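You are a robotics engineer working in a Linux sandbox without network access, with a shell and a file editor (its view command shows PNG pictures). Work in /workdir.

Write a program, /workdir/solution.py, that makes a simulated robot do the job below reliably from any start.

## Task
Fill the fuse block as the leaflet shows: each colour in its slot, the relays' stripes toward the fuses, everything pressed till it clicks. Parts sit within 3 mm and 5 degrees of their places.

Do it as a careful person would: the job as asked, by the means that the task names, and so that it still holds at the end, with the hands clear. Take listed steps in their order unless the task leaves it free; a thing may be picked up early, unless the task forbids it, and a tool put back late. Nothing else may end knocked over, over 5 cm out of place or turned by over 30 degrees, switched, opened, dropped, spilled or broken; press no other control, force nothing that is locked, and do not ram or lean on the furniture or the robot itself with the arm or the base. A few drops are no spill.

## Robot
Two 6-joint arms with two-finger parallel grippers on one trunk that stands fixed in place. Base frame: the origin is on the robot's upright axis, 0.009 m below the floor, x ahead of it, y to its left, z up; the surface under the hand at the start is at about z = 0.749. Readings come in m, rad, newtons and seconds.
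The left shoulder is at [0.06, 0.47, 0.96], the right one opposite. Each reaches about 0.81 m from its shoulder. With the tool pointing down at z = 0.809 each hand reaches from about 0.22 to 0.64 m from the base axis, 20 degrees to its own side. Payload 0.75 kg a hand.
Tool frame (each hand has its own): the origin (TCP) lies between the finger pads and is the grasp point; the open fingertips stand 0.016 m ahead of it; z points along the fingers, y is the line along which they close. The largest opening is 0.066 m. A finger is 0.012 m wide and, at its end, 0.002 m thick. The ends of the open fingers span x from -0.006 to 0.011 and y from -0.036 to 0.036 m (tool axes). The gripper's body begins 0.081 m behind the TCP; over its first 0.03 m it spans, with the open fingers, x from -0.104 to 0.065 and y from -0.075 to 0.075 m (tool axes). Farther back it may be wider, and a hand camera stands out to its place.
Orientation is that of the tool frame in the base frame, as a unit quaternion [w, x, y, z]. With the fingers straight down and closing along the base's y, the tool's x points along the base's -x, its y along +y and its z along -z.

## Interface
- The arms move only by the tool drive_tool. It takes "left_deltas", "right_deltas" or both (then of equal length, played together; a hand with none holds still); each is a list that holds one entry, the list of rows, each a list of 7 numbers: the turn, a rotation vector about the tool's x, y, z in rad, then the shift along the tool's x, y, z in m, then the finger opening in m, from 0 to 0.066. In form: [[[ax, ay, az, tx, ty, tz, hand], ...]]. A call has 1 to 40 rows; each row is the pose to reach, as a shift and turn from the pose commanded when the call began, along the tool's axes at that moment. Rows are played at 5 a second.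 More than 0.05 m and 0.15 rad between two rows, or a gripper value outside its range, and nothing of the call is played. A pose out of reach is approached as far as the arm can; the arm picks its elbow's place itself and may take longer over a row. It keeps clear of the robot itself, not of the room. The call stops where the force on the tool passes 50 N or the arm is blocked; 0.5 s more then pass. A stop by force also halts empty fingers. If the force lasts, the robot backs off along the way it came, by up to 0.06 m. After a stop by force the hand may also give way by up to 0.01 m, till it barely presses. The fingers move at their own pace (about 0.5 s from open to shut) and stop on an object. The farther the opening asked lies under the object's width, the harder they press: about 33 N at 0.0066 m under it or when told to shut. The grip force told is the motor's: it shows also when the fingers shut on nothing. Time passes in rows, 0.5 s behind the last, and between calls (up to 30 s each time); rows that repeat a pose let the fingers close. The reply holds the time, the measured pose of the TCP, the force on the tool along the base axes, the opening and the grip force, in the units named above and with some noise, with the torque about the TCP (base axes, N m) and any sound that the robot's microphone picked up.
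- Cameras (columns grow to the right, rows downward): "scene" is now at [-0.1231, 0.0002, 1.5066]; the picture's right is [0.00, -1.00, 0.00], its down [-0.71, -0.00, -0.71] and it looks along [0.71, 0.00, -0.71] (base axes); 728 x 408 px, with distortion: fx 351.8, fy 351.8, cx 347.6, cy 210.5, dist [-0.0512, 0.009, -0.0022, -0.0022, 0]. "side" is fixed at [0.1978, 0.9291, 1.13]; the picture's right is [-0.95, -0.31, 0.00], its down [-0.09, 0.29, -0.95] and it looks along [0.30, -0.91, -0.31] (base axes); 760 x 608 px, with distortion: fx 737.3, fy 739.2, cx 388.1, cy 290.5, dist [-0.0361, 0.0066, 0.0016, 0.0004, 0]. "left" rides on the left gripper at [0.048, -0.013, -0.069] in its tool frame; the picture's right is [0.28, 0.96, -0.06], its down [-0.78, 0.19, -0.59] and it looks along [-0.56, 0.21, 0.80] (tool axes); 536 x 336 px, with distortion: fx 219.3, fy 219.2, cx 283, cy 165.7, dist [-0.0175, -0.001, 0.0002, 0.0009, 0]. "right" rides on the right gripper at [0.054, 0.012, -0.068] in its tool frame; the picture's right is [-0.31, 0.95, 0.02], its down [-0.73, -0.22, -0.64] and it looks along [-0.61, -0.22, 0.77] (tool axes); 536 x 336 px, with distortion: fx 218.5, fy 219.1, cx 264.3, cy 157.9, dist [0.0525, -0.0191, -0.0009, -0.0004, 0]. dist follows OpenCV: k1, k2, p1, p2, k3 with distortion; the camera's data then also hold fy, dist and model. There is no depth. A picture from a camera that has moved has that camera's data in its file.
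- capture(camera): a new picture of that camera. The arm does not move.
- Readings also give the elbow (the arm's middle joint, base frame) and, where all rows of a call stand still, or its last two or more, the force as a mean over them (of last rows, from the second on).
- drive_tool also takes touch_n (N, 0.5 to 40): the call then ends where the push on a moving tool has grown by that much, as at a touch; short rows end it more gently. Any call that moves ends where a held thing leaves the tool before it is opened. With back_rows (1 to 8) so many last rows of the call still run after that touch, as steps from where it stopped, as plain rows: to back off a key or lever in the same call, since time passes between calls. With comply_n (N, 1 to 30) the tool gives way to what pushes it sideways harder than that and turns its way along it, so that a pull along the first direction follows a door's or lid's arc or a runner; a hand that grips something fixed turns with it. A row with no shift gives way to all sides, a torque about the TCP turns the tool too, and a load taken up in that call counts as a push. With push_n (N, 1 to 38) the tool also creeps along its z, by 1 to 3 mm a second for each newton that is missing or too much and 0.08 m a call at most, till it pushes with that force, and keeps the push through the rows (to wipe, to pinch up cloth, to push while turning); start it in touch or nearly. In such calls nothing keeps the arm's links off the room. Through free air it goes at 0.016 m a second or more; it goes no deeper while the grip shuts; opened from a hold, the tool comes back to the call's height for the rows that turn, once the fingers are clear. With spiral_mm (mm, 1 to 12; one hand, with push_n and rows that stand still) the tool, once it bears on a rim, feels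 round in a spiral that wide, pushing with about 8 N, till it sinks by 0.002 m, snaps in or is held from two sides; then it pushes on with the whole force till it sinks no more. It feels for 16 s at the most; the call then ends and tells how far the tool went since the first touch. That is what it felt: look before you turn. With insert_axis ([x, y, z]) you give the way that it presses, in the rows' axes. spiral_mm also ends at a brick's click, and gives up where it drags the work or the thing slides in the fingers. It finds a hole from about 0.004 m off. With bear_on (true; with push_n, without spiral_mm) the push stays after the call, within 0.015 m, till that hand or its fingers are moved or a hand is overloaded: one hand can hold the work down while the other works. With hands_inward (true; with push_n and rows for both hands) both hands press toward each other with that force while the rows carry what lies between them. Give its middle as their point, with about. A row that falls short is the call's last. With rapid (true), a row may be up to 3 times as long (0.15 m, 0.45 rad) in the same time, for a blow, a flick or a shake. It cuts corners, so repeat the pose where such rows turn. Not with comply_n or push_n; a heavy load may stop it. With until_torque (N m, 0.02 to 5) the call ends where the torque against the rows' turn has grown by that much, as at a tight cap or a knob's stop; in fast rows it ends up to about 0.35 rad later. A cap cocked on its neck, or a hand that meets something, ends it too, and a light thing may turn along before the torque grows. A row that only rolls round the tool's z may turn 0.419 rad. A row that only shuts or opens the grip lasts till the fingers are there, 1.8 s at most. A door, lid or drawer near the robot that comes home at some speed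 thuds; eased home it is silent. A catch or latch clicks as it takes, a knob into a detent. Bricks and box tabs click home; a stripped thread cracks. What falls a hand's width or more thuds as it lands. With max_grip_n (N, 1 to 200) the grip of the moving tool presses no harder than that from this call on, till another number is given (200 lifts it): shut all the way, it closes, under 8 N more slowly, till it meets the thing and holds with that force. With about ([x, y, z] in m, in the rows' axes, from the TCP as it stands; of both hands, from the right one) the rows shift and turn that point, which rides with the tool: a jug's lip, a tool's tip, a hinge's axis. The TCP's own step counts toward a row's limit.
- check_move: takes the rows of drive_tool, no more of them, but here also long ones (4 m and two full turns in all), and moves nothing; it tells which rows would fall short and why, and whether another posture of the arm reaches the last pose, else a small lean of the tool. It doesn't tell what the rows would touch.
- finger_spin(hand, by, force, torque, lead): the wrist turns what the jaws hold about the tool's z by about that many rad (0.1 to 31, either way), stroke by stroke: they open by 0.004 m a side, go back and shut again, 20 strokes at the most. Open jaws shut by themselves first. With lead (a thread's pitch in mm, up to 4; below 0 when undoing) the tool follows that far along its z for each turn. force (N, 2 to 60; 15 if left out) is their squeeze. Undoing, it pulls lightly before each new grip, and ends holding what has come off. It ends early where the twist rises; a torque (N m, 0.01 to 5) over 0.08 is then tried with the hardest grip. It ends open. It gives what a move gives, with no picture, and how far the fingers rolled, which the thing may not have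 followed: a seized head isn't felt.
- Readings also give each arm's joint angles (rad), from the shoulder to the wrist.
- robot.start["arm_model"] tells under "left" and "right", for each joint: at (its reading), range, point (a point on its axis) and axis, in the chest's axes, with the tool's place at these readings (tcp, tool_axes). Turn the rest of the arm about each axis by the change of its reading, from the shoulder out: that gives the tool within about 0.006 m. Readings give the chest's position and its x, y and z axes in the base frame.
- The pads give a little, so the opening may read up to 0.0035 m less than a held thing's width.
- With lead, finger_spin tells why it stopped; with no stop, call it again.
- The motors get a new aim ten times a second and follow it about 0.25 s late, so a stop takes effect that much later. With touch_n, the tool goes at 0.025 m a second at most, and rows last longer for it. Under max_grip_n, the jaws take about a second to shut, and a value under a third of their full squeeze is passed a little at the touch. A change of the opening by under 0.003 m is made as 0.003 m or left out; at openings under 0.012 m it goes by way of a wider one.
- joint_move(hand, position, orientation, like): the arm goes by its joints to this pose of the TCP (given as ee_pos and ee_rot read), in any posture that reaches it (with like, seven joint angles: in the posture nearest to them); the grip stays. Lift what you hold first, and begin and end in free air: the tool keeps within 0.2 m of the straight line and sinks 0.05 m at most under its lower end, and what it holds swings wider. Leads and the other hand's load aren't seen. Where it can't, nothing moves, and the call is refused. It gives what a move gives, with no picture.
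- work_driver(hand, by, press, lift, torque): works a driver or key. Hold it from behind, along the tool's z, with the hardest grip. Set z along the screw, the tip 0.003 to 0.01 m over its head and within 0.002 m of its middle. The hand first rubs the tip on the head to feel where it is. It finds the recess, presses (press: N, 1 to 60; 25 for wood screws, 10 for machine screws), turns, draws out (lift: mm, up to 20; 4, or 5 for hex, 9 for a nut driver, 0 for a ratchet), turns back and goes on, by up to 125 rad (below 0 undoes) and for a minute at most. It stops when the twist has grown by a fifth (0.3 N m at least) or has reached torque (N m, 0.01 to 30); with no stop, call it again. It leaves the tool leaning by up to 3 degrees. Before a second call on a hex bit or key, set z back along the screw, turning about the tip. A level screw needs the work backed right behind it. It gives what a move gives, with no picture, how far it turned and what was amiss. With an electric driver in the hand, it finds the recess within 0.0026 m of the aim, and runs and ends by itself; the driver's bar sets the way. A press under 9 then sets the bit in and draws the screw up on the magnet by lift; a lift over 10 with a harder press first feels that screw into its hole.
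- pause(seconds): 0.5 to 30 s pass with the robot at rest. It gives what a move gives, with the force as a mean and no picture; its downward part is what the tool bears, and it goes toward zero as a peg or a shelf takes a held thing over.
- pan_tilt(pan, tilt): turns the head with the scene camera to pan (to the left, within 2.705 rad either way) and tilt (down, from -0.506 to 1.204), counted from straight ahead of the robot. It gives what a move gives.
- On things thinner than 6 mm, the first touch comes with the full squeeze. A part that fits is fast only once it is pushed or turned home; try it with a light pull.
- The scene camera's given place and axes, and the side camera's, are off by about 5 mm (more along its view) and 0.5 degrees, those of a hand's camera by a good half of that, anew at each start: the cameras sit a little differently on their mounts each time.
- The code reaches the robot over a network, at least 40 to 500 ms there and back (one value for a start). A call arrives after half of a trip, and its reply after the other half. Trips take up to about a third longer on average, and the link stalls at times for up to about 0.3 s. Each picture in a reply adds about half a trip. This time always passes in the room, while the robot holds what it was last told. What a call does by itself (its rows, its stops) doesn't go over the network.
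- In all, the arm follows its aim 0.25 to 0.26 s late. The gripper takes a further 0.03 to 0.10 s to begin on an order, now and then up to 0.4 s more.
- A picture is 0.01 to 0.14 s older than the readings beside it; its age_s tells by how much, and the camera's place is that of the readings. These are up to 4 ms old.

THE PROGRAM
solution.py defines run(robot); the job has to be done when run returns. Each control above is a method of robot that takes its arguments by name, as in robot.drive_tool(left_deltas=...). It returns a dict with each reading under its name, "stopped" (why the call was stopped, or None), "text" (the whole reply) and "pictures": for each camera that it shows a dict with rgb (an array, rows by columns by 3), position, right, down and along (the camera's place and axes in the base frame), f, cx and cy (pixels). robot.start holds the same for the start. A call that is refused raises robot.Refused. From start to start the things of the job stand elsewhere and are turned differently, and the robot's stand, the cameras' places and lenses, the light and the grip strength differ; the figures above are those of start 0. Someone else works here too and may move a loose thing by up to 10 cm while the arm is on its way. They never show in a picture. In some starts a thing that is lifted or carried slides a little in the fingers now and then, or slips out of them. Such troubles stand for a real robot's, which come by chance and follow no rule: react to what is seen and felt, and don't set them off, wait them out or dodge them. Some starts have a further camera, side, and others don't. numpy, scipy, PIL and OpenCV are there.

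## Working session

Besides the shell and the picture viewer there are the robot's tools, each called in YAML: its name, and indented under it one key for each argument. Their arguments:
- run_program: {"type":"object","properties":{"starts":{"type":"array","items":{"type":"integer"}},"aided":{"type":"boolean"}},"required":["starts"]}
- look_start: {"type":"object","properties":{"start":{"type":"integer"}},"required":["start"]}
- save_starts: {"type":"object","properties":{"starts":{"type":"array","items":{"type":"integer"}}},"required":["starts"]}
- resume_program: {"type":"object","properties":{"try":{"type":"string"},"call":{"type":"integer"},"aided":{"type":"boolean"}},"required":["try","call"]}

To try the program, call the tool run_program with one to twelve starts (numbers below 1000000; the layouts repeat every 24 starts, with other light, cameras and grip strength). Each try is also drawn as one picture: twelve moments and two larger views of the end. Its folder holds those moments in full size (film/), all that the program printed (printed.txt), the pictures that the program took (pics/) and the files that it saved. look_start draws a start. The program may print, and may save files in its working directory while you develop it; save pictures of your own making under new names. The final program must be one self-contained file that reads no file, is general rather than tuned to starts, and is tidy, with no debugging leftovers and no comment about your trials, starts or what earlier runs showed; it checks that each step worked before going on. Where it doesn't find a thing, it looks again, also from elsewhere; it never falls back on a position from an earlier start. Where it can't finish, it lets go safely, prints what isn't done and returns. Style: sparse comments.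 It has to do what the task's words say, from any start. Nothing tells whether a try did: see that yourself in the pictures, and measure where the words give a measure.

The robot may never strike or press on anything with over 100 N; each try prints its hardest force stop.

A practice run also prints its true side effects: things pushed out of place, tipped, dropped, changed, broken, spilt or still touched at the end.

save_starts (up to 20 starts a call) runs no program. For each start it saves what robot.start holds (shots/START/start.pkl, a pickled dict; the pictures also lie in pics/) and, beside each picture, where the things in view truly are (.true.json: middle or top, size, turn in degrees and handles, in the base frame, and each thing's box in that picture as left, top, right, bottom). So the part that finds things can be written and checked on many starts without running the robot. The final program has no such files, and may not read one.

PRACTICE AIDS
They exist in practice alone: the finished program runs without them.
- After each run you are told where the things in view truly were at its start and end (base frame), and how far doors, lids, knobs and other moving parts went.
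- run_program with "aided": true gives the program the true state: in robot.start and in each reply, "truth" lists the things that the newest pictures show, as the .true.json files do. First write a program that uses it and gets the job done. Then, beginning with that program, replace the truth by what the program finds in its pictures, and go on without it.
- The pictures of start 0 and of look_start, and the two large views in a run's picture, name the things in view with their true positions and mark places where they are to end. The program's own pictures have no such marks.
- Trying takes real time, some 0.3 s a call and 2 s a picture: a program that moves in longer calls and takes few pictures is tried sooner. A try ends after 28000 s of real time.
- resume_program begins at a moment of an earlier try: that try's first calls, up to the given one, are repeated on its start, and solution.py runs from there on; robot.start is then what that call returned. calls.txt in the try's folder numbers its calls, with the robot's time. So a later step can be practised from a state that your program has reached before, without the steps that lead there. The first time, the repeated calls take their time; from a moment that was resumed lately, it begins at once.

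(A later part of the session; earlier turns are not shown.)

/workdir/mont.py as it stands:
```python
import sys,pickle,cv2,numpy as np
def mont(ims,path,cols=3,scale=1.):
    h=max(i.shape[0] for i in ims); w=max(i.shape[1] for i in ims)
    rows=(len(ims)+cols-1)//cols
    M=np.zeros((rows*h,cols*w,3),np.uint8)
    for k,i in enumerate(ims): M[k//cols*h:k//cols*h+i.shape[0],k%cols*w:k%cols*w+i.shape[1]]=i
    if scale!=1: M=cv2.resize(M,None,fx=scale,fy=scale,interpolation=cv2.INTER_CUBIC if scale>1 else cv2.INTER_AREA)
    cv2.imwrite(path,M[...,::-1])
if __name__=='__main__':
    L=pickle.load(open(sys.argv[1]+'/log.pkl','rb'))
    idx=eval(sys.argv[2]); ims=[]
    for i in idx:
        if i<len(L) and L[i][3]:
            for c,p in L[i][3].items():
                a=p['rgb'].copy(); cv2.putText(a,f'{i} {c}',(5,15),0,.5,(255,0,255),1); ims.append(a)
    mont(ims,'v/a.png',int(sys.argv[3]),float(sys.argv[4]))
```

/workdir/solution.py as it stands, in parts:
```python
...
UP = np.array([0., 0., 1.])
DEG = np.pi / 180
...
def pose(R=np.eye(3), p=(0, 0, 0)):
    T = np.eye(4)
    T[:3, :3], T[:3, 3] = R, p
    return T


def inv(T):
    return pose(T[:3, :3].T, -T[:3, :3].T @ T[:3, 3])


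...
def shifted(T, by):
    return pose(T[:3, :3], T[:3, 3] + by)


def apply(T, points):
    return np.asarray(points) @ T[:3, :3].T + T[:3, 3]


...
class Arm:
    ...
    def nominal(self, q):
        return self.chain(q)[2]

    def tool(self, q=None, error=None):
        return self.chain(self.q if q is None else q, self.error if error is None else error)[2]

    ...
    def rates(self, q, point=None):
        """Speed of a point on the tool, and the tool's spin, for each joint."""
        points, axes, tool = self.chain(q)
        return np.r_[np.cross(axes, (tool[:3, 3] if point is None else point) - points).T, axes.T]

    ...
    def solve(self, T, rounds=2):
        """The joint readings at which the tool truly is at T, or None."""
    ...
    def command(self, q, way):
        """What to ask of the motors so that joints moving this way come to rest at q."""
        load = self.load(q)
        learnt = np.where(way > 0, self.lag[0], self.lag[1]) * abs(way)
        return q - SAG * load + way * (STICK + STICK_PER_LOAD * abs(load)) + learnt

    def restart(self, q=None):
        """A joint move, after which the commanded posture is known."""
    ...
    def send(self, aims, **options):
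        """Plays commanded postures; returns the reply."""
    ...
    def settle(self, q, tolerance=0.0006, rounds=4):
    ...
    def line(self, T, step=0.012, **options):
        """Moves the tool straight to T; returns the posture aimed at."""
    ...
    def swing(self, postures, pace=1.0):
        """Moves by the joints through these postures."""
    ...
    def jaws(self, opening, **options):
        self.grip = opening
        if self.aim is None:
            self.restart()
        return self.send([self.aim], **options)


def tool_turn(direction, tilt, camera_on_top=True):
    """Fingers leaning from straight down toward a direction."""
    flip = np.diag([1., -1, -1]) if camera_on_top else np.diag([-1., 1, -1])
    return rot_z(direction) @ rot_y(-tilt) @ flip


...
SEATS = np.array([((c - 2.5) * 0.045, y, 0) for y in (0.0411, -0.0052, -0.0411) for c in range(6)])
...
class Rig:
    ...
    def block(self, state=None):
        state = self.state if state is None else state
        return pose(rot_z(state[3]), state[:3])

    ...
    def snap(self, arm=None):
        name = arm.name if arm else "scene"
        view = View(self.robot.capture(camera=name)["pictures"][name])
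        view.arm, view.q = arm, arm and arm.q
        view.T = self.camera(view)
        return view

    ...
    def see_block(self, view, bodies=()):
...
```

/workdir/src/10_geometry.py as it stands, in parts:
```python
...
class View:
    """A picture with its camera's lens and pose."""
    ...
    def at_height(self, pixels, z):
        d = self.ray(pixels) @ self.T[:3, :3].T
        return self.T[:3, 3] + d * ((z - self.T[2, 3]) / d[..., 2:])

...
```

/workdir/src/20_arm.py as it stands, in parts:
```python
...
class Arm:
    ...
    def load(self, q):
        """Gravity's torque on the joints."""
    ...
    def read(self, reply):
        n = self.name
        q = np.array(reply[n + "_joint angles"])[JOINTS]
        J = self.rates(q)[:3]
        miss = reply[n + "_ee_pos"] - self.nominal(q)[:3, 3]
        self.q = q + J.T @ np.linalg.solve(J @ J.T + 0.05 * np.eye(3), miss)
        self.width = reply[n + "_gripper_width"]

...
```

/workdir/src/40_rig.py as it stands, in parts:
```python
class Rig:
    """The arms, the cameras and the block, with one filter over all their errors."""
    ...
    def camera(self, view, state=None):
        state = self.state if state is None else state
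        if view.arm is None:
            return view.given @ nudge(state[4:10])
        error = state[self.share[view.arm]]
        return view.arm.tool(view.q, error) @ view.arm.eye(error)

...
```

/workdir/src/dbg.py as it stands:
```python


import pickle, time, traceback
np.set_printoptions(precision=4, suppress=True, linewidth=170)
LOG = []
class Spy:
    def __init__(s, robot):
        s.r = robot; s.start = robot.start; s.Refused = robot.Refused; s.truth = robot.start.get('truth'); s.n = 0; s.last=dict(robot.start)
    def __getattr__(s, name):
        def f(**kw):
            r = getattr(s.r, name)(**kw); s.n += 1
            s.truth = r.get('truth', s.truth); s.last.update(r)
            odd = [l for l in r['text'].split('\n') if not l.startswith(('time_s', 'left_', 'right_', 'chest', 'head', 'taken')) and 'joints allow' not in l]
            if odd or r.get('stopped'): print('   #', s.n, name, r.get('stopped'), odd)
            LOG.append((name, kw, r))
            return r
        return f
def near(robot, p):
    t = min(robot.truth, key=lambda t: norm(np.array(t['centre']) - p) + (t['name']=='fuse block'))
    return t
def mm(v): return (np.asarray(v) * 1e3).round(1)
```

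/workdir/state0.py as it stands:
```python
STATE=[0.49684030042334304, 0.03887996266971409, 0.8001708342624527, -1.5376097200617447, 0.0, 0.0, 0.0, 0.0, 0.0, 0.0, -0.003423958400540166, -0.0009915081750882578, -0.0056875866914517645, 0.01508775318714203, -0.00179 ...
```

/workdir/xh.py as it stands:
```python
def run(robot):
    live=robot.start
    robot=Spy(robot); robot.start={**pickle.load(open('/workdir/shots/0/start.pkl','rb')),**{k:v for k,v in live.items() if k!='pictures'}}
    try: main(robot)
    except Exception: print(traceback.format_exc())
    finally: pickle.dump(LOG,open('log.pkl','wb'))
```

View /workdir/v/a.png

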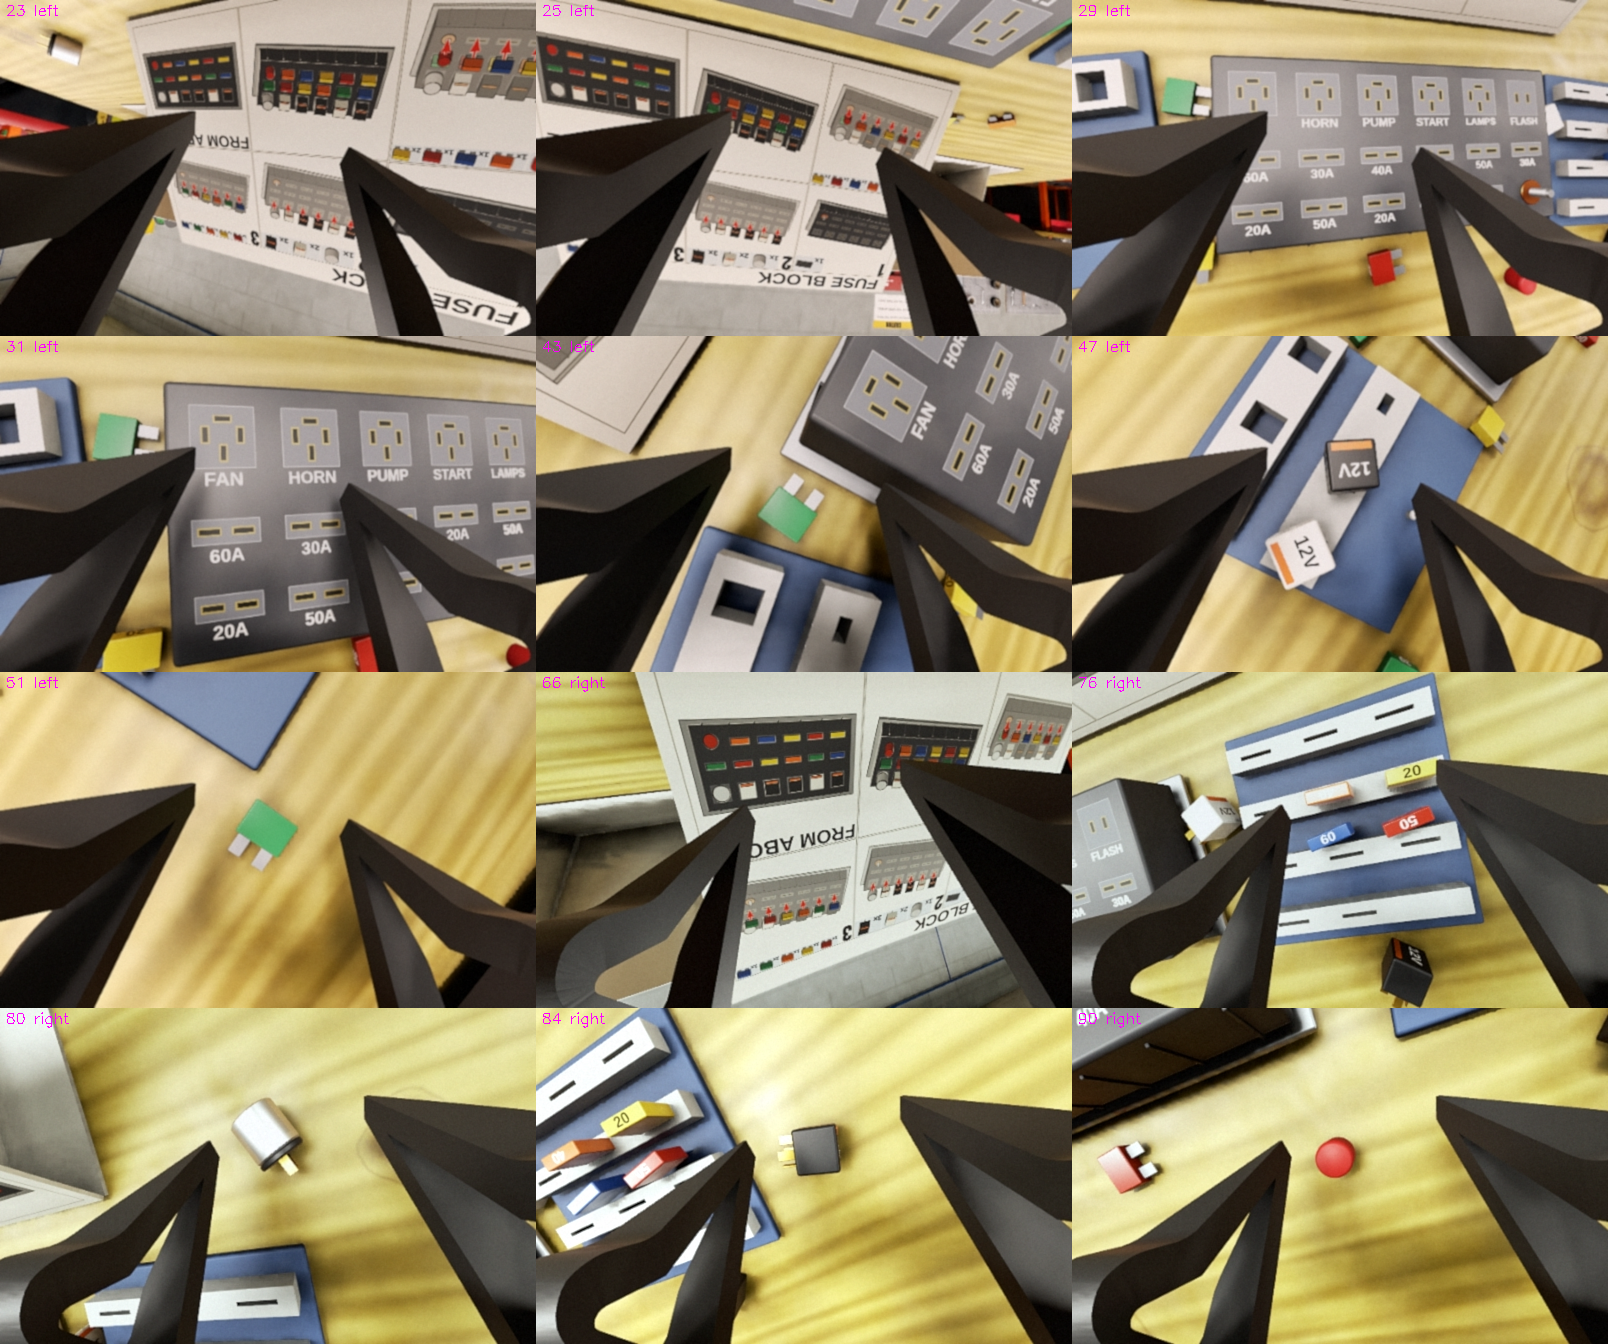

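```bash
cd /workdir; python - <<'E'
import json,glob
T={}
for f in glob.glob('shots/0/pics/*.true.json'):
    for t in json.load(open(f))['things']: T[tuple(t['centre'])]=t
for t in T.values(): print(t['name'],t['centre'],t['yaw'],t['tilt'],t['foot_top_z'])
E
cat state0.py; cat runs/007_start0/printed.txt | cut -c1-260 | head -20; python - <<'E'
import pickle
L=pickle.load(open('/workdir/runs/007_start0/log.pkl','rb'))
for l in L:
    if 'spiral_mm' in l[1]: print(l[2]['text']); print({k:v for k,v in l[2].items() if k not in('text','truth')}); break
E
```

```text
fuse block [0.497, 0.038, 0.783] -88.0 0 [0.749, 0.817]
cube relay [0.457, -0.374, 0.763] 73.0 90 [0.749, 0.777]
cube relay [0.469, 0.372, 0.777] 151.0 0 [0.759, 0.796]
cube relay [0.478, 0.318, 0.777] 45.0 0 [0.759, 0.796]
cube relay [0.377, -0.257, 0.763] 149.0 90 [0.749, 0.777]
cube relay [0.527, -0.131, 0.763] -63.0 90 [0.749, 0.777]
flasher can [0.652, -0.326, 0.764] 25.0 90 [0.749, 0.779]
blade fuse [0.515, 0.453, 0.753] 159.0 90 [0.749, 0.758]
blade fuse [0.351, 0.414, 0.753] 6.0 90 [0.749, 0.758]
blade fuse [0.681, 0.342, 0.753] 148.0 90 [0.749, 0.758]
blade fuse [0.406, 0.209, 0.758] 85.0 90 [0.749, 0.767]
blade fuse [0.387, 0.043, 0.753] -170.0 90 [0.749, 0.758]
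blade fuse [0.543, 0.214, 0.753] 173.0 90 [0.749, 0.758]
blade fuse [0.517, -0.293, 0.776] -92.0 0 [0.759, 0.793]
blade fuse [0.49, -0.285, 0.774] 99.0 1 [0.757, 0.791]
blade fuse [0.709, 0.283, 0.753] 21.0 90 [0.749, 0.758]
STATE=[0.49684030042334304, 0.03887996266971409, 0.8001708342624527, -1.5376097200617447, 0.0, 0.0, 0.0, 0.0, 0.0, 0.0, -0.003423958400540166, -0.0009915081750882578, -0.0056875866914517645, 0.01508775318714203, -0.0017951164720665872, -0.05368760469010799, -0.0016162094653012736, -0.002319372224871382, 0.001627992175064709, -0.0007738181028694034, -0.0014562038207463952, 0.00018986565882763164, -0.0006442012734984335, 0.0011887574897116058, -0.0008537533376323498, -0.0021541999966297664, 0.0009746239448573232, 0.00033519535012173455, -0.00011681237788602037, -0.0001869645949128622, -0.0005541363369100966, -0.021874940995471697, -0.0013947687752417547, 0.001842317588904534, 0.06601709592167568, -0.0009007587212278588, -0.0645835874772195, -0.000616768453707876, 0.0023132598176232215, 0.00238845874624766, 0.0019725316232232057, -0.0008868702962164248, -0.0018951475043004805, 0.000644286730400561, -0.0011892963038676709, 0.0008198340520485381, -0.0003477689874115739, -0.0018103064934058997, -0.0005019456854216072, 0.0002732962558910501, 4.3836678707022765e-05, 5.7798130775746316e-05] #57
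9 94.7 touch tool [ 2.8  0.5 23.5] part [ 4.2 -0.  15.8] -88.0 1 [-4.0, -5.4, 7.6] 0.0279
   # 10 drive_tool stopped in row 2 (right hand): it sank and bears again, or is held from two sides; the commanded pose is now the measured one ['the right tool went since the first touch: [-0.0017, 0.0025, -0.0121]', 'stopped in row 2 (right hand): it sank a
11 105.0 spiral tool [ 0.3 -1.1 11.7] part [ 1.2 -1.9  3.8] -87.0 2 [0.5, 3.4, 1.8] 0.0279
21 114.7 touch tool [-0.4  1.7 23.5] part [ 0.3  1.1 15.8] -88.0 0 [-2.1, -2.4, 3.6] 0.0279
   # 22 drive_tool stopped in row 2 (right hand): it sank and bears again, or is held from two sides; the commanded pose is now the measured one ['the right tool went since the first touch: [-0.0045, -0.0017, -0.012]', 'stopped in row 2 (right hand): it sank a
23 125.9 spiral tool [ 1.1 -1.7 11.5] part [ 2.2 -2.   3.8] -87.0 1 [1.5, 3.2, 1.8] 0.0279
33 135.7 touch tool [-3.2 -1.4 23.5] part [-1.8 -1.8 15.8] -88.0 0 [2.7, 2.3, 4.0] 0.0279
   # 34 drive_tool stopped in row 2 (right hand): it sank and bears again, or is held from two sides; the commanded pose is now the measured one ['the right tool went since the first touch: [-0.0025, -0.0049, -0.0119]', 'stopped in row 2 (right hand): it sank 
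35 144.2 spiral tool [ 1.1 -2.9 11.5] part [ 2.1 -3.   3.8] -88.0 2 [1.5, 3.3, 1.3] 0.0279
45 154.3 touch tool [ 1.8  0.  23.7] part [ 3.2 -1.  15.8] -88.0 0 [-2.1, -2.4, 2.4] 0.0279
     [ 0.7  0.5 23.5] [ 1.7 -0.7 17.5]
     [ 1.6  1.8 23.4] [ 3.5  1.  17.5]
     [ 0.8  1.8 23.2] [ 1.2 -1.2 17.5]
     [ 0.3  2.5 23.5] [ 4.1  1.5 17.5]
     [ 0.8 -0.6 23.2] [ 0.7 -1.7 17.5]
     [ 1.8 -2.4 19.1] [ 4.6  2.  17.5]
52 163.0 own tool [ 1.8 -2.4 19.1] part [ 3.1 -3.  11.8] -88.0 1 [-6.3, -7.0, 1.5] 0.0279
61 171.6 touch tool [-1.2  1.9 23.2] part [-0.7  1.1 15.8] -88.0 1 [0.7, 1.7, 2.7] 0.0279
     [-1.7  2.5 23.3] [-0.8  1.3 17.5]
     [-2.1  6.3 23.4] [ 1.   3.  17.5]
time_s: 105.0
left_ee_pos: [0.4487, 0.3542, 0.9469]
left_ee_rot: [-0.042, 0.941, 0.161, 0.295]
left_contact_force: [1.3, -0.4, 0.6]
left_mean force: [4.98, -3.32, -1.3]
left_wrist_torque: [0.06, 0.07, 0.04]
left_gripper_width: 0.066
left_finger_force: 0.2
left_joint angles: [0.492, -0.005, 0.0, 2.096, -0.67, 0.723, -1.871]
left_elbow: [0.1111, 0.443, 1.2602]
right_ee_pos: [0.4829, -0.0187, 0.8231]
right_ee_rot: [-0.019, 0.925, 0.018, 0.38]
right_contact_force: [0.5, 3.4, 1.8]
right_mean force: [-0.77, -0.48, 9.49]
right_wrist_torque: [-0.06, 0.1, 0.01]
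right_gripper_width: 0.0279
right_finger_force: 33.0
right_joint angles: [1.002, 0.845, 0.0, 1.246, -0.946, 0.77, -1.566]
right_elbow: [0.2021, -0.2481, 1.114]
right joints allow a turn about the tool's z of: [4.538, -1.396]
the right tool went since the first touch: [-0.0017, 0.0025, -0.0121]
chest position: [-0.0001, 0.0001, 0.9601]
chest axes: [[1.0, 0.0, 0.0001], [0.0, 1.0, 0.0], [-0.0001, 0.0, 1.0]]
head pan, tilt: [0.002, 0.785]
stopped in row 2 (right hand): it sank and bears again, or is held from two sides; the commanded pose is now the measured one
{'stopped': 'stopped in row 2 (right hand): it sank and bears again, or is held from two sides; the commanded pose is now the measured one', 'time_s': 105.0, 'left_ee_pos': [0.4487, 0.3542, 0.9469], 'left_ee_rot': [-0.042, 0.941, 0.161, 0.295], 'left_contact_force': [1.3, -0.4, 0.6], 'left_mean force': [4.98, -3.32, -1.3], 'left_wrist_torque': [0.06, 0.07, 0.04], 'left_gripper_width': 0.066, 'left_finger_force': 0.2, 'left_joint angles': [0.492, -0.005, 0.0, 2.096, -0.67, 0.723, -1.871], 'left_elbow': [0.1111, 0.443, 1.2602], 'right_ee_pos': [0.4829, -0.0187, 0.8231], 'right_ee_rot': [-0.019, 0.925, 0.018, 0.38], 'right_contact_force': [0.5, 3.4, 1.8], 'right_mean force': [-0.77, -0.48, 9.49], 'right_wrist_torque': [-0.06, 0.1, 0.01], 'right_gripper_width': 0.0279, 'right_finger_force': 33.0, 'right_joint angles': [1.002, 0.845, 0.0, 1.246, -0.946, 0.77, -1.566], 'right_elbow': [0.2021, -0.2481, 1.114], "right joints allow a turn about the tool's z of": [4.538, -1.396], 'the right tool went since the first touch': [-0.0017, 0.0025, -0.0121], 'chest position': [-0.0001, 0.0001, 0.9601], 'chest axes': [[1.0, 0.0, 0.0001], [0.0, 1.0, 0.0], [-0.0001, 0.0, 1.0]], 'head pan, tilt': [0.002, 0.785], 'stopped in row 2 (right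 hand)': 'it sank and bears again, or is held from two sides; the commanded pose is now the measured one', 'pictures': {}}
```

```bash
cd /workdir; cat > lib.py <<'E'
import glob,json,sys
for f in sorted(glob.glob('/workdir/src/[1-9]*.py'))+['/workdir/src/dbg.py']: exec(compile(open(f).read(),f,'exec'))
from mont import mont
S=[0,24,1,25,2,3,4,5,6,7,8,9,34,11,12,13,14,15,16,17,18,19,20,21,22,23]
def truth(s):
    T={}
    for f in glob.glob(f'/workdir/shots/{s}/pics/*.true.json'):
        for t in json.load(open(f))['things']: T[tuple(t['centre'])]=t
    return list(T.values())
def start(s): return pickle.load(open(f'/workdir/shots/{s}/start.pkl','rb'))
class Fake:
    def __init__(s,n): s.start=start(n) if isinstance(n,int) else n
E
cat > t1.py <<'E'
exec(open('lib.py').read()); exec(open('state0.py').read())
rig=Rig(Fake(0)); rig.state[:]=STATE
L=pickle.load(open('runs/004_start0/log.pkl','rb'))
def V(i):
    n=list(L[i][3])[0]; a=rig.arms[n=='right']; a.read(L[i-1][2]); v=View(L[i][3][n]); v.arm=a; v.q=a.q; v.T=rig.camera(v); return v
print('cap',V(90).at_height([263,147],.771))
print('can',V(80).at_height([[252,108],[294,164]],.764))
print('fuse',V(51).at_height([[278,138],[247,190]],.755))
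ims=[]
for i,(u,v) in [(90,(263,147)),(80,(270,130)),(51,(262,160)),(84,(275,140)),(76,(140,145)),(76,(335,290)),(47,(280,130)),(47,(228,220)),(29,(460,190)),(90,(50,160))]:
    ims.append(cv2.getRectSubPix(V(i).rgb,(90,90),(u,v)))
mont(ims,'v/a.png',5,3.5)
E
python t1.py
```

```text
cap [ 0.3605 -0.1057  0.771 ]
can [[ 0.6713 -0.3169  0.764 ]
 [ 0.6327 -0.3336  0.764 ]]
fuse [[0.3548 0.3964 0.755 ]
 [0.3492 0.4315 0.755 ]]
```

View /workdir/v/a.png

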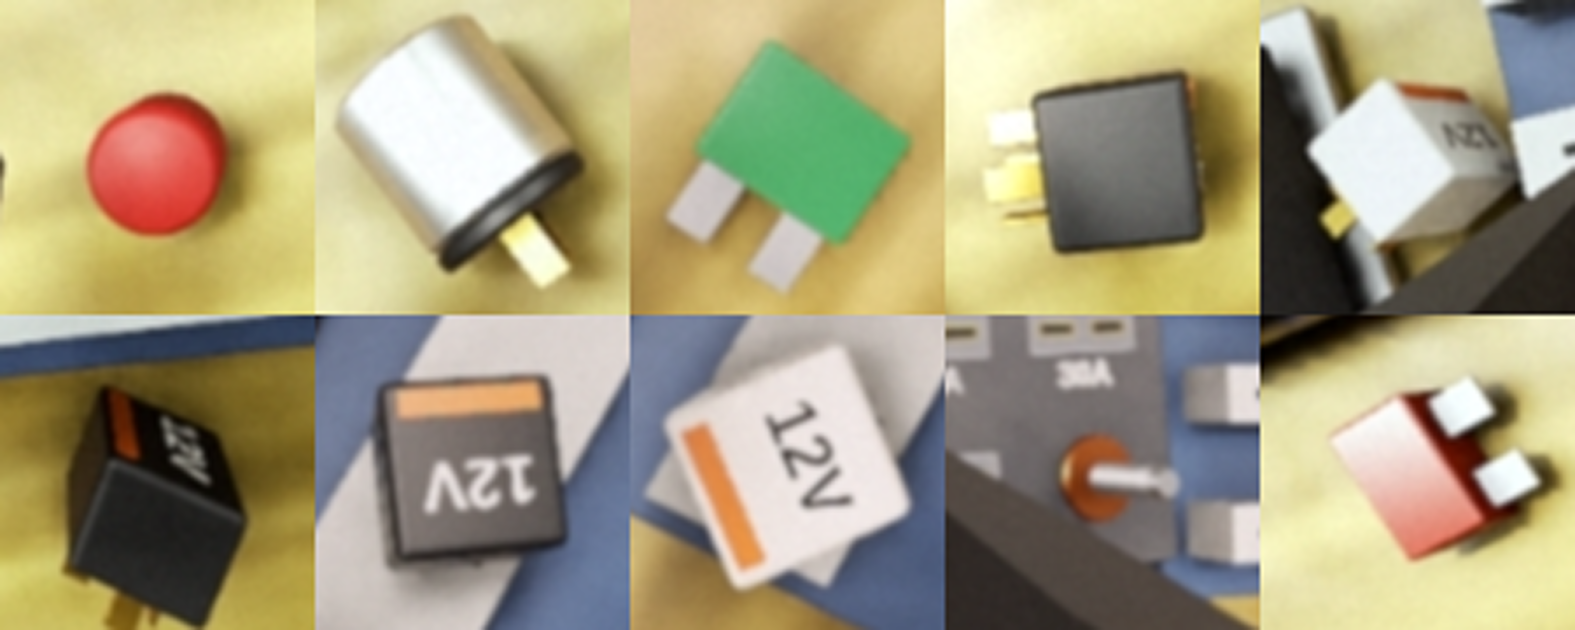

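```bash
cd /workdir; cat > x1.py <<'E'
KP=np.array([43,265,227,78,37,10.4])
def main(robot):
    rig=Rig(robot); L,R=rig.arms; rig.state[:]=STATE; G=np.array([0,0,.009]); D=[]
    def show(a,tag,k=0):
        rig.snap(a); t=near(robot,a.tool()[:3,3]); B=rig.block()
        print(robot.n,robot.last['time_s'],tag,'tool',mm(apply(inv(B),apply(a.tool(),G))-SEATS[k]),'part',mm(apply(inv(B),t['centre'])-SEATS[k]),t['yaw'],t['tilt'],robot.last[a.name+'_contact_force'],a.width)
    def over(a,T,h=.09):
        a.swing([a.solve(shifted(T,UP*h))]); a.settle(a.line(shifted(T,UP*.03),.03))
    def pick(a,Rm,p,w=.042):
        T=pose(Rm,np.array(p)-Rm@G); a.grip=w; over(a,T); rig.snap(a); a.settle(a.line(T)); rig.snap(a); a.jaws(0); show(a,'grip'); a.line(shifted(T,UP*.11),.03); rig.snap(a)
    def insert(a,Rm,k,h):
        def goal(): return pose(Rm,apply(rig.block(),SEATS[k])+UP*h-Rm@G)
        over(a,goal()); print('seen',rig.see_block(rig.snap(a))); T=goal()
        a.settle(a.line(shifted(T,UP*.015))); show(a,'hover',k)
        a.line(shifted(T,UP*.002),.004); show(a,'down',k)
        if a.tool()[2,3]-T[2,3]>.009:
            a.send([a.aim]*2,push_n=6,spiral_mm=4,insert_axis=(a.nominal(a.aim)[:3,:3].T@-UP).tolist()); a.aim=a.q.copy(); show(a,'spiral',k)
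        q0=a.q.copy(); base=a.command(q0,np.zeros(6))
        for F in (5,10,15,20,25,30,35):
            aim=base+a.rates(q0,apply(a.nominal(q0),G))[:3].T@(-UP*F)/KP
            r=a.send([aim]*3); tq=a.rates(a.q).T@np.r_[r[a.name+'_mean force'],r[a.name+'_wrist_torque']]
            print('   F',F,mm(apply(inv(rig.block()),apply(a.tool(),G))-SEATS[k]),r[a.name+'_mean force'],'dq',mm(aim-a.command(a.q,np.zeros(6))),'tq',-tq.round(2))
            if a.aim is None: a.aim=a.q.copy(); break
        show(a,'pressed',k); a.send([a.command(a.q,np.zeros(6))]); a.jaws(a.width+.008); show(a,'open',k); a.line(shifted(a.tool(),UP*.08),.03); show(a,'up',k)
    y=rig.state[3]
    R.swing([R.solve(pose(tool_turn(.3,.5),[.4,-.3,.95]))])
    pick(L,tool_turn(45*DEG,20*DEG),[.478,.318,.785]); insert(L,tool_turn(y,20*DEG),0,.014)
    pick(L,tool_turn(-29*DEG,30*DEG),[.469,.372,.785]); Rm=tool_turn(-80*DEG,30*DEG); T=pose(Rm,np.array([.32,.28,.775])-Rm@G)
    over(L,T); L.line(shifted(T,UP*.004)); L.line(shifted(T,UP*-.003),.004); show(L,'stand'); L.jaws(.045); show(L,'open'); L.line(shifted(T,UP*.06)); show(L,'up')
    pick(L,tool_turn(96*DEG,30*DEG,False),[.3517,.408,.757]); 
    Rm=tool_turn(0,30*DEG,False); T=pose(Rm,np.array([.36,.46,.757])-Rm@G); over(L,T); L.line(shifted(T,UP*-.001)); L.jaws(.045); show(L,'laid'); L.line(shifted(T,UP*.06))
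    pick(L,tool_turn(0,50*DEG,False),[.36,.46,.757]); insert(L,tool_turn(y+np.pi/2,40*DEG),7,.0108)
    L.swing([L.solve(pose(tool_turn(-.5,.5),[.4,.4,.95]))])
    pick(R,tool_turn(20*DEG,15*DEG),[.3605,-.1057,.762]); insert(R,tool_turn(y+np.pi/2,15*DEG),17,.013)
    pick(R,tool_turn(25*DEG,35*DEG),[.6574,-.3235,.764])
    Rm=tool_turn(25*DEG,35*DEG); T=pose(Rm,np.array([.36,-.46,.764])-Rm@G); over(R,T); R.line(shifted(T,UP*-.002)); R.jaws(.05); show(R,'laid'); R.line(shifted(T,UP*.05)); show(R,'up'); robot.pause(seconds=3); show(R,'later')
E
cat src/[1-4]*.py src/dbg.py state0.py xh.py x1.py > solution.py
```

```text
(no output)
```

resume_program:
  try: "runs/006_start0"
  call: 57
  aided: true

```text
start 0: the program ran to its end; ended at 158 s after 91 calls; force stops 0; side effects: pdc fuse is still touched; picture: runs/008_start0/film.png
truly, at the start (base frame, m): fuse block middle [0.497, 0.038, 0.783], turned -88.0 degrees; cube relay middle [0.457, -0.374, 0.763], turned 73.0 degrees; cube relay middle [0.469, 0.372, 0.777], turned 151.0 degrees; cube relay middle [0.478, 0.318, 0.777], turned 45.0 degrees; cube relay middle [0.377, -0.257, 0.763], turned 149.0 degrees; cube relay middle [0.527, -0.131, 0.763], turned -63.0 degrees; flasher can middle [0.652, -0.326, 0.764], turned 25.0 degrees; blade fuse middle [0.515, 0.453, 0.753], turned 159.0 degrees; blade fuse middle [0.351, 0.414, 0.753], turned 6.0 degrees; blade fuse middle [0.681, 0.342, 0.753], turned 148.0 degrees; blade fuse middle [0.406, 0.209, 0.758], turned 85.0 degrees; blade fuse middle [0.387, 0.043, 0.753], turned -170.0 degrees; blade fuse middle [0.543, 0.214, 0.753], turned 173.0 degrees; blade fuse middle [0.517, -0.293, 0.776], turned -92.0 degrees; blade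 fuse middle [0.49, -0.285, 0.774], turned 99.0 degrees; blade fuse middle [0.709, 0.283, 0.753], turned 21.0 degrees
truly, at the end (base frame, m): fuse block middle [0.497, 0.038, 0.783], turned -88.0 degrees; cube relay middle [0.457, -0.374, 0.763], turned 73.0 degrees; cube relay middle [0.319, 0.276, 0.768], turned 99.0 degrees; cube relay middle [0.533, 0.152, 0.811], turned -87.0 degrees; cube relay middle [0.377, -0.257, 0.763], turned 149.0 degrees; cube relay middle [0.527, -0.131, 0.763], turned -63.0 degrees; flasher can middle [0.652, -0.326, 0.764], turned 25.0 degrees; blade fuse middle [0.515, 0.453, 0.753], turned 159.0 degrees; blade fuse middle [0.367, 0.46, 0.84], turned -90.0 degrees; blade fuse middle [0.681, 0.342, 0.753], turned 148.0 degrees; blade fuse middle [0.406, 0.209, 0.758], turned 86.0 degrees; blade fuse middle [0.387, 0.043, 0.753], turned -170.0 degrees; blade fuse middle [0.543, 0.214, 0.753], turned 173.0 degrees; blade fuse middle [0.517, -0.293, 0.776], turned -92.0 degrees; blade fuse middle [0.49, -0.285, 0.774], turned 99.0 degrees; blade fuse middle [0.709, 0.283, 0.753], turned 21.0 degrees
.0 1 [-5.5, 2.9, 1.0] 0.0269
32 98.6 down tool [-0.9  0.5 21.8] part [ 0.6 -1.2 13.8] -88.0 1 [-3.1, 4.0, 7.6] 0.0269
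   F 5 [-0.8  0.3 21.8] [6.5, -2.52, 5.21] dq [ 0.1 12.6  2.7 -5.5  7.1  0. ] tq [ 0.73  3.68  3.53 -0.26  1.3   0.05]
   F 10 [-1.1 -0.1 20.9] [5.91, -3.32, 7.21] dq [-0.6 23.1  6.8 -6.7 12.6 -2. ] tq [ 0.35  4.92  4.23 -0.63  1.45 -0.09]
   F 15 [-1.2 -0.2 20.8] [5.84, -3.29, 9.31] dq [ -0.6  33.9  13.5 -10.1  15.6  -2. ] tq [ 0.26  6.19  4.95 -0.72  1.55  0.01]
   F 20 [-1.3 -0.1 19.2] [8.28, -4.5, 12.71] dq [  0.5  43.6  15.7 -17.8  25.6   0. ] tq [ 0.61  8.79  7.14 -1.1   2.49 -0.07]
   F 25 [-1.5 -0.2 18.8] [4.23, -3.42, 15.6] dq [  0.8  53.   23.5 -21.4  27.2   0. ] tq [-0.2   9.7   6.62 -1.25  1.54 -0.05]
   F 30 [-1.5 -0.3 18.9] [5.69, -4.06, 18.56] dq [  0.4  63.2  32.  -23.   27.9   0. ] tq [-0.11 11.58  8.01 -1.36  1.91  0.01]
   F 35 [-1.5 -0.3 18.6] [4.52, -3.21, 22.25] dq [  0.9  73.3  38.7 -28.4  31.2   2. ] tq [-0.1  13.66  8.91 -1.63  1.87  0.07]
40 107.2 pressed tool [-1.5 -0.3 18.6] part [ 0.6 -1.2 10.8] -87.0 1 [3.2, -2.1, 22.5] 0.0269
43 109.6 open tool [-1.   0.2 18.5] part [ 0.6 -1.2 10.8] -87.0 1 [2.3, -1.0, 0.8] 0.0347
45 111.4 up tool [-0.3  1.1 96.3] part [ 0.6 -1.2 10.8] -87.0 1 [0.9, 0.1, -3.3] 0.0347
60 124.6 grip tool [-222.   -58.   -14.7] part [-221.4  -57.9  -22.2] 150.0 1 [3.5, 0.1, 0.3] 0.0269
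71 136.8 stand tool [-132.8 -210.1  -24.8] part [-131.4 -210.9  -32.2] 99.0 0 [-4.3, 3.8, 16.0] 0.0269
73 138.3 open tool [-132.6 -211.1  -24.8] part [-130.4 -211.   -32.2] 99.0 0 [-0.9, -0.5, 0.5] 0.0449
75 141.0 up tool [-134.  -212.1   34.8] part [-130.4 -211.   -32.2] 99.0 0 [-0.6, -1.0, -5.2] 0.0449
88 153.3 grip tool [-261.6 -175.5  -39.6] part [-267.4 -177.4  -47.2] 6.0 90 [-2.5, -2.9, 20.6] 0.0279
Traceback (most recent call last):
  File "solution.py", line 578, in run
    try: main(robot)
         ~~~~^^^^^^^
  File "solution.py", line 611, in main
    Rm=tool_turn(0,30*DEG,False); T=pose(Rm,np.array([.36,.46,.757])-Rm@G); over(L,T); L.line(shifted(T,UP*-.001)); L.jaws(.045); show(L,'laid'); L.line(shifted(T,UP*.06))
                                                                            ~~~~^^^^^
  File "solution.py", line 588, in over
    a.swing([a.solve(shifted(T,UP*h))]); a.settle(a.line(shifted(T,UP*.03),.03))
                                                  ~~~~~~^^^^^^^^^^^^^^^^^^^^^^^
  File "solution.py", line 343, in line
    raise Trouble("out of reach")
<run_path>.Trouble: out of reach
```

```bash
cd /workdir; head -3 runs/008_start0/printed.txt | cut -c1-200; cat > mont.py <<'E'
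import sys,pickle,cv2,numpy as np
def mont(ims,path,cols=3,scale=1.):
    h=max(i.shape[0] for i in ims); w=max(i.shape[1] for i in ims)
    rows=(len(ims)+cols-1)//cols
    M=np.zeros((rows*h,cols*w,3),np.uint8)
    for k,i in enumerate(ims): M[k//cols*h:k//cols*h+i.shape[0],k%cols*w:k%cols*w+i.shape[1]]=i
    if scale!=1: M=cv2.resize(M,None,fx=scale,fy=scale,interpolation=cv2.INTER_CUBIC if scale>1 else cv2.INTER_AREA)
    cv2.imwrite(path,M[...,::-1])
if __name__=='__main__':
    L=pickle.load(open(sys.argv[1]+'/log.pkl','rb'))
    idx=eval(sys.argv[2]); ims=[]
    for i in idx:
        if 0<i<=len(L):
            for c,p in L[i-1][2]['pictures'].items():
                a=p['rgb'].copy(); cv2.putText(a,f'{i} {c}',(5,15),0,.5,(255,0,255),1); ims.append(a)
    mont(ims,'v/a.png',int(sys.argv[3]),float(sys.argv[4]))
E
python mont.py runs/008_start0 "range(100)" 4 .7
```

```text
16 81.5 grip tool [-166.8  -51.9  -14.8] part [-167.2  -52.7  -22.2] 46.0 0 [3.2, -0.5, -1.3] 0.0269
seen 0
30 96.7 hover tool [-0.6 -0.9 28. ] part [ 0.6 -1.2 20.8] -87.0 1 [-5.5, 2.9, 1.0] 0.0269
```

View /workdir/v/a.png

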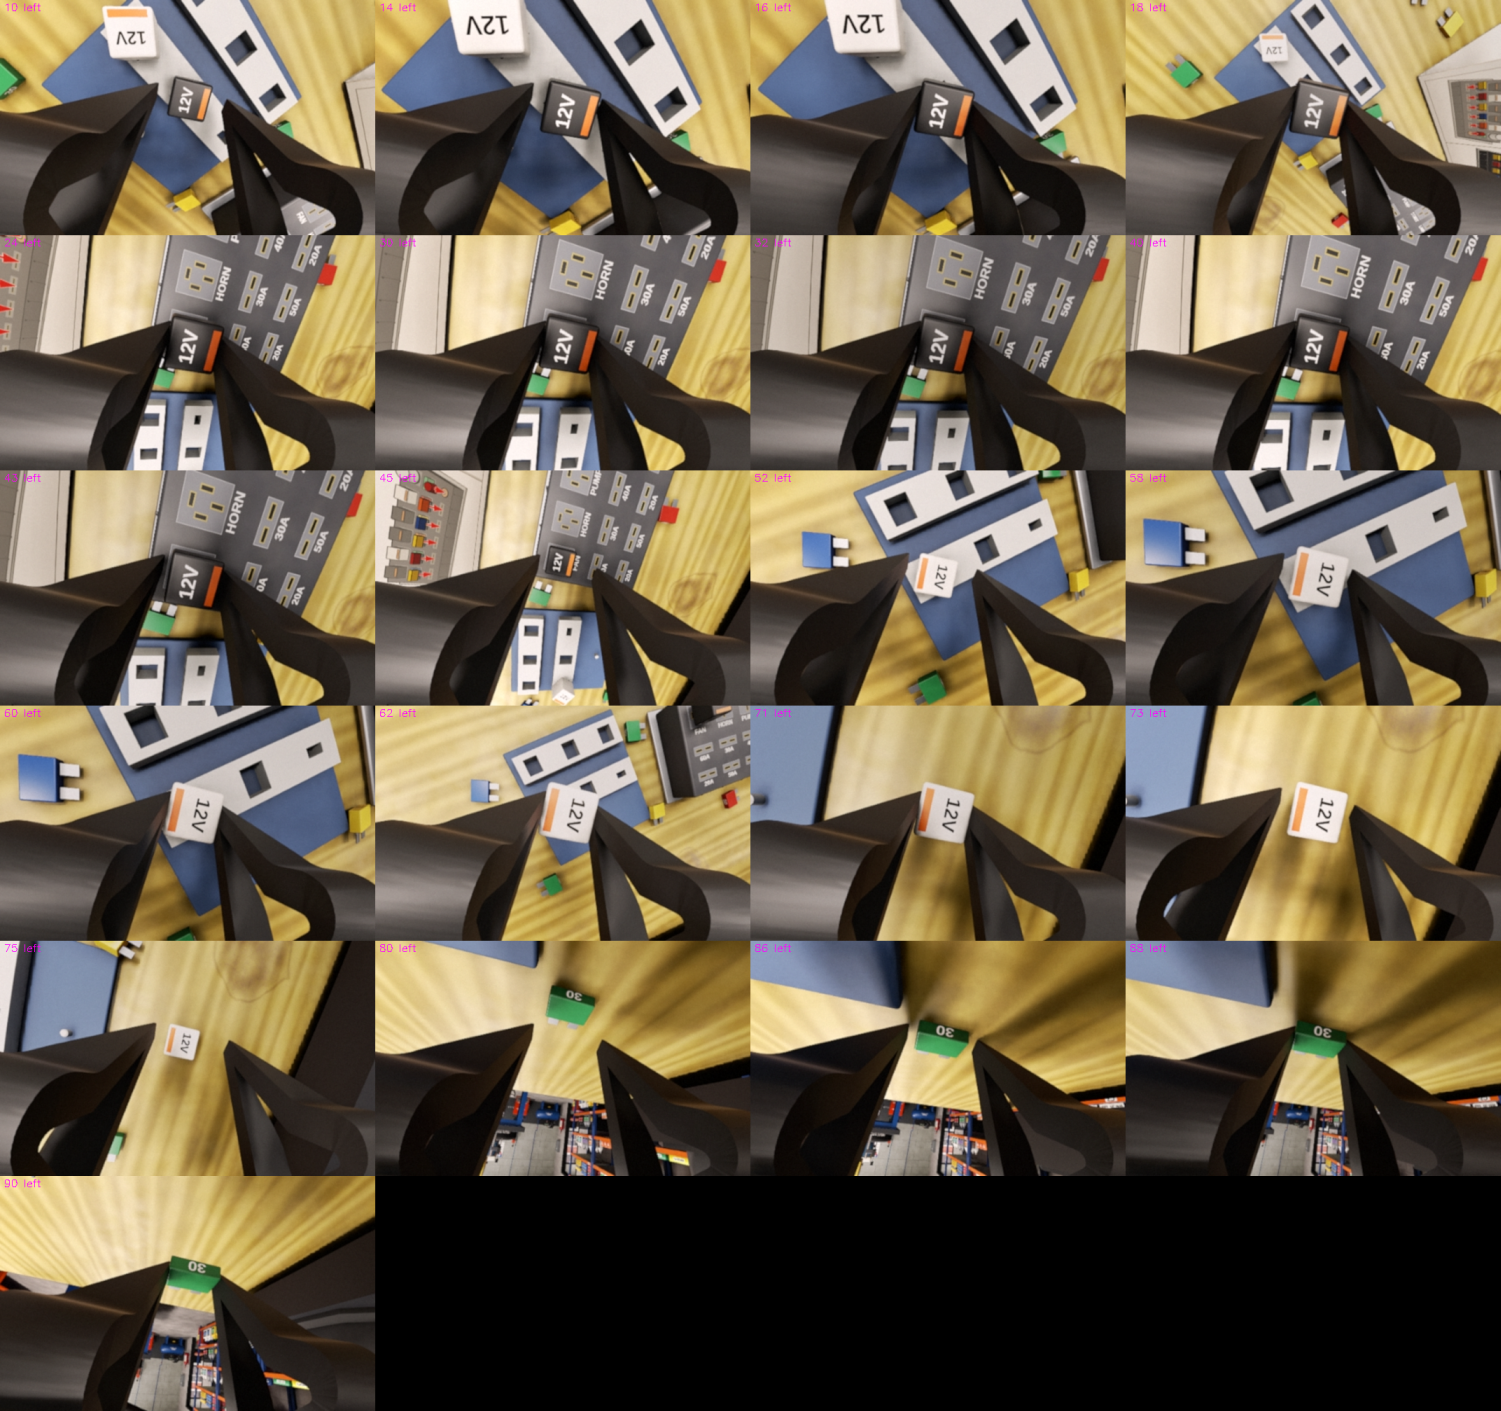

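```bash
cd /workdir; sed -n 85,92p runs/008_start0/calls.txt | cut -c1-150; python - <<'E'
s=open('x1.py').read()
s=s.replace("KP=np.array([43,265,227,78,37,10.4])","KP=np.array([100,165,150,60,40,20])")
s=s.replace("        q0=a.q.copy(); base","        press(a,k)\n    def press(a,k):\n        q0=a.q.copy(); base").replace("(5,10,15,20,25,30,35)","(8,16,20,24,28,32,36,40)").replace("if a.aim is None: a.aim=a.q.copy(); break","if a.aim is None: a.aim=a.q.copy(); break\n            if 'click' in r['text']: break")
i=s.index("    R.swing([R.solve(pose(tool_turn(.3"); j=s.index("    L.swing([L.solve(pose(tool_turn(-.5")
s=s[:i]+"""    L.grip=0; L.restart(); press(L,0)
    pick(L,tool_turn(96*DEG,30*DEG,False),[.3517,.408,.758]); 
    Rm=tool_turn(-50*DEG,30*DEG,False); T=pose(Rm,np.array([.36,.18,.758])-Rm@G); over(L,T); L.line(shifted(T,UP*-.001)); L.jaws(.045); show(L,'laid'); L.line(shifted(T,UP*.06))
    pick(L,tool_turn(-50*DEG,50*DEG,False),[.36,.18,.758]); insert(L,tool_turn(y+np.pi/2,40*DEG),7,.0108)
"""+s[j:]
s=s.replace("def insert(a,Rm,k,h):","def insert(a,Rm,k,h,o=0):").replace("apply(rig.block(),SEATS[k])+UP*h","apply(rig.block(),SEATS[k]+[0,o,0])+UP*h").replace("7,.0108)","7,.0108,-.0045)")
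open('x1.py','w').write(s)
E
cat src/[1-4]*.py src/dbg.py state0.py xh.py x1.py > solution.py
```

```text
85 95.8 s drive_tool
86 96.7 s drive_tool
87 96.8 s capture
88 98.6 s drive_tool
89 98.7 s capture
90 100.0 s drive_tool
91 101.2 s drive_tool
92 102.4 s drive_tool
```

resume_program:
  try: "runs/008_start0"
  call: 89
  aided: true

```text
start 0: the program ran to its end; ended at 130 s after 30 calls; force stops 0; side effects: pdc fuse is still touched; picture: runs/009_start0/film.png
truly, at the start (base frame, m): fuse block middle [0.497, 0.038, 0.783], turned -88.0 degrees; cube relay middle [0.457, -0.374, 0.763], turned 73.0 degrees; cube relay middle [0.469, 0.372, 0.777], turned 151.0 degrees; cube relay middle [0.478, 0.318, 0.777], turned 45.0 degrees; cube relay middle [0.377, -0.257, 0.763], turned 149.0 degrees; cube relay middle [0.527, -0.131, 0.763], turned -63.0 degrees; flasher can middle [0.652, -0.326, 0.764], turned 25.0 degrees; blade fuse middle [0.515, 0.453, 0.753], turned 159.0 degrees; blade fuse middle [0.351, 0.414, 0.753], turned 6.0 degrees; blade fuse middle [0.681, 0.342, 0.753], turned 148.0 degrees; blade fuse middle [0.406, 0.209, 0.758], turned 85.0 degrees; blade fuse middle [0.387, 0.043, 0.753], turned -170.0 degrees; blade fuse middle [0.543, 0.214, 0.753], turned 173.0 degrees; blade fuse middle [0.517, -0.293, 0.776], turned -92.0 degrees; blade fuse middle [0.49, -0.285, 0.774], turned 99.0 degrees; blade fuse middle [0.709, 0.283, 0.753], turned 21.0 degrees
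truly, at the end (base frame, m): fuse block middle [0.497, 0.038, 0.783], turned -88.0 degrees; cube relay middle [0.457, -0.374, 0.763], turned 73.0 degrees; cube relay middle [0.469, 0.372, 0.777], turned 151.0 degrees; cube relay middle [0.532, 0.152, 0.807], turned -88.0 degrees; cube relay middle [0.377, -0.257, 0.763], turned 149.0 degrees; cube relay middle [0.527, -0.131, 0.763], turned -63.0 degrees; flasher can middle [0.652, -0.326, 0.764], turned 25.0 degrees; blade fuse middle [0.515, 0.453, 0.753], turned 159.0 degrees; blade fuse middle [0.362, 0.174, 0.841], turned -140.0 degrees; blade fuse middle [0.681, 0.342, 0.753], turned 148.0 degrees; blade fuse middle [0.406, 0.209, 0.758], turned 86.0 degrees; blade fuse middle [0.387, 0.043, 0.753], turned -170.0 degrees; blade fuse middle [0.543, 0.214, 0.753], turned 173.0 degrees; blade fuse middle [0.517, -0.293, 0.776], turned -92.0 degrees; blade fuse middle [0.49, -0.285, 0.774], turned 99.0 degrees; blade fuse middle [0.709, 0.283, 0.753], turned 21.0 degrees
   F 8 [-1.8 -0.6 25.3] [4.33, -1.43, 5.89] dq [ 1.2 27.9  8.  -5.5  8.9  0. ] tq [ 0.64  3.89  3.17 -0.3   1.01  0.03]
   F 16 [-2.1 -0.4 21.8] [9.35, -5.07, 14.01] dq [  1.1  51.5  19.7 -13.   23.8   1. ] tq [ 0.46  9.45  7.7  -1.    2.51  0.1 ]
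   F 20 [-2.4 -0.3 21.2] [3.75, -1.99, 19.34] dq [  3.1  63.8  27.8 -21.7  26.2   3. ] tq [ 0.33 11.86  7.66 -1.19  1.67  0.02]
   F 24 [-2.5 -0.4 20.9] [7.31, -4.27, 23.42] dq [  3.7  76.9  35.9 -27.3  28.7   3. ] tq [ 0.22 14.5   9.98 -1.55  2.31  0.08]
   # 6 drive_tool None ['heard: snap']
   F 28 [-2.5 -1.  17. ] [6.76, -5.28, 26.35] dq [  3.8  83.7  44.1 -33.   33.1   7. ] tq [-0.42 16.03 10.71 -1.89  2.18  0.04]
   F 32 [-2.5 -0.8 17. ] [11.3, -6.91, 30.2] dq [  3.8  97.5  52.  -36.7  37.1   7. ] tq [ 0.28 18.79 13.29 -2.1   3.19 -0.03]
   F 36 [-2.6 -0.9 17. ] [11.73, -6.8, 35.34] dq [  3.9 111.8  59.2 -40.5  40.    7. ] tq [ 0.41 21.82 15.07 -2.36  3.43  0.04]
   F 40 [-2.5 -0.9 16.6] [11.53, -6.88, 40.46] dq [  3.6 125.   67.4 -44.3  43.5   3. ] tq [ 0.39 25.09 17.   -2.67  3.92  0.09]
10 109.3 pressed tool [-2.5 -0.9 16.6] part [ 0.6 -2.2  6.8] -88.0 1 [4.8, -4.6, 41.1] 0.0269
13 112.1 open tool [-1.7 -0.6 16.4] part [ 0.6 -2.2  6.8] -88.0 1 [1.7, -0.3, 0.6] 0.0347
15 113.8 up tool [-1.7  0.  96.1] part [ 0.6 -2.2  6.8] -88.0 1 [0.6, -0.1, -3.5] 0.0347
27 124.4 grip tool [-261.6 -173.4  -39.5] part [-267.3 -175.4  -47.2] 7.0 90 [-5.3, -1.4, 19.5] 0.0279
Traceback (most recent call last):
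  File "solution.py", line 578, in run
    try: main(robot)
         ~~~~^^^^^^^
  File "solution.py", line 611, in main
    Rm=tool_turn(-50*DEG,30*DEG,False); T=pose(Rm,np.array([.36,.18,.758])-Rm@G); over(L,T); L.line(shifted(T,UP*-.001)); L.jaws(.045); show(L,'laid'); L.line(shifted(T,UP*.06))
                                                                                  ~~~~^^^^^
  File "solution.py", line 588, in over
    a.swing([a.solve(shifted(T,UP*h))]); a.settle(a.line(shifted(T,UP*.03),.03))
                                                  ~~~~~~^^^^^^^^^^^^^^^^^^^^^^^
  File "solution.py", line 343, in line
    raise Trouble("out of reach")
<run_path>.Trouble: out of reach
```

```bash
cd /workdir; python - <<'E'
s=open('x1.py').read()
s=s.replace("KP=np.array([100,165,150,60,40,20])","KP=np.array([150,215,236,65,70,30])").replace("'click' in","'snap' in").replace("(8,16,20,24,28,32,36,40)","(8,12,16,20,24,28,32,36,40)")
s=s.replace("L.grip=0; L.restart(); press(L,0)\n    pick(L,tool_turn(96*DEG,30*DEG,False),[.3517,.408,.758]); ","L.grip=0; L.restart()").replace("-50*DEG","-90*DEG").replace(".36,.18",".33,.14")
s=s.replace("pick(L,tool_turn(-90*DEG,50*DEG,False),[.33,.14,.758])","pick(L,tool_turn(-90*DEG,50*DEG,False),[.33,.14,.759])").replace("-.0045","-.0055")
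open('x1.py','w').write(s)
E
cat src/[1-4]*.py src/dbg.py state0.py xh.py x1.py > solution.py
```

```text
(no output)
```

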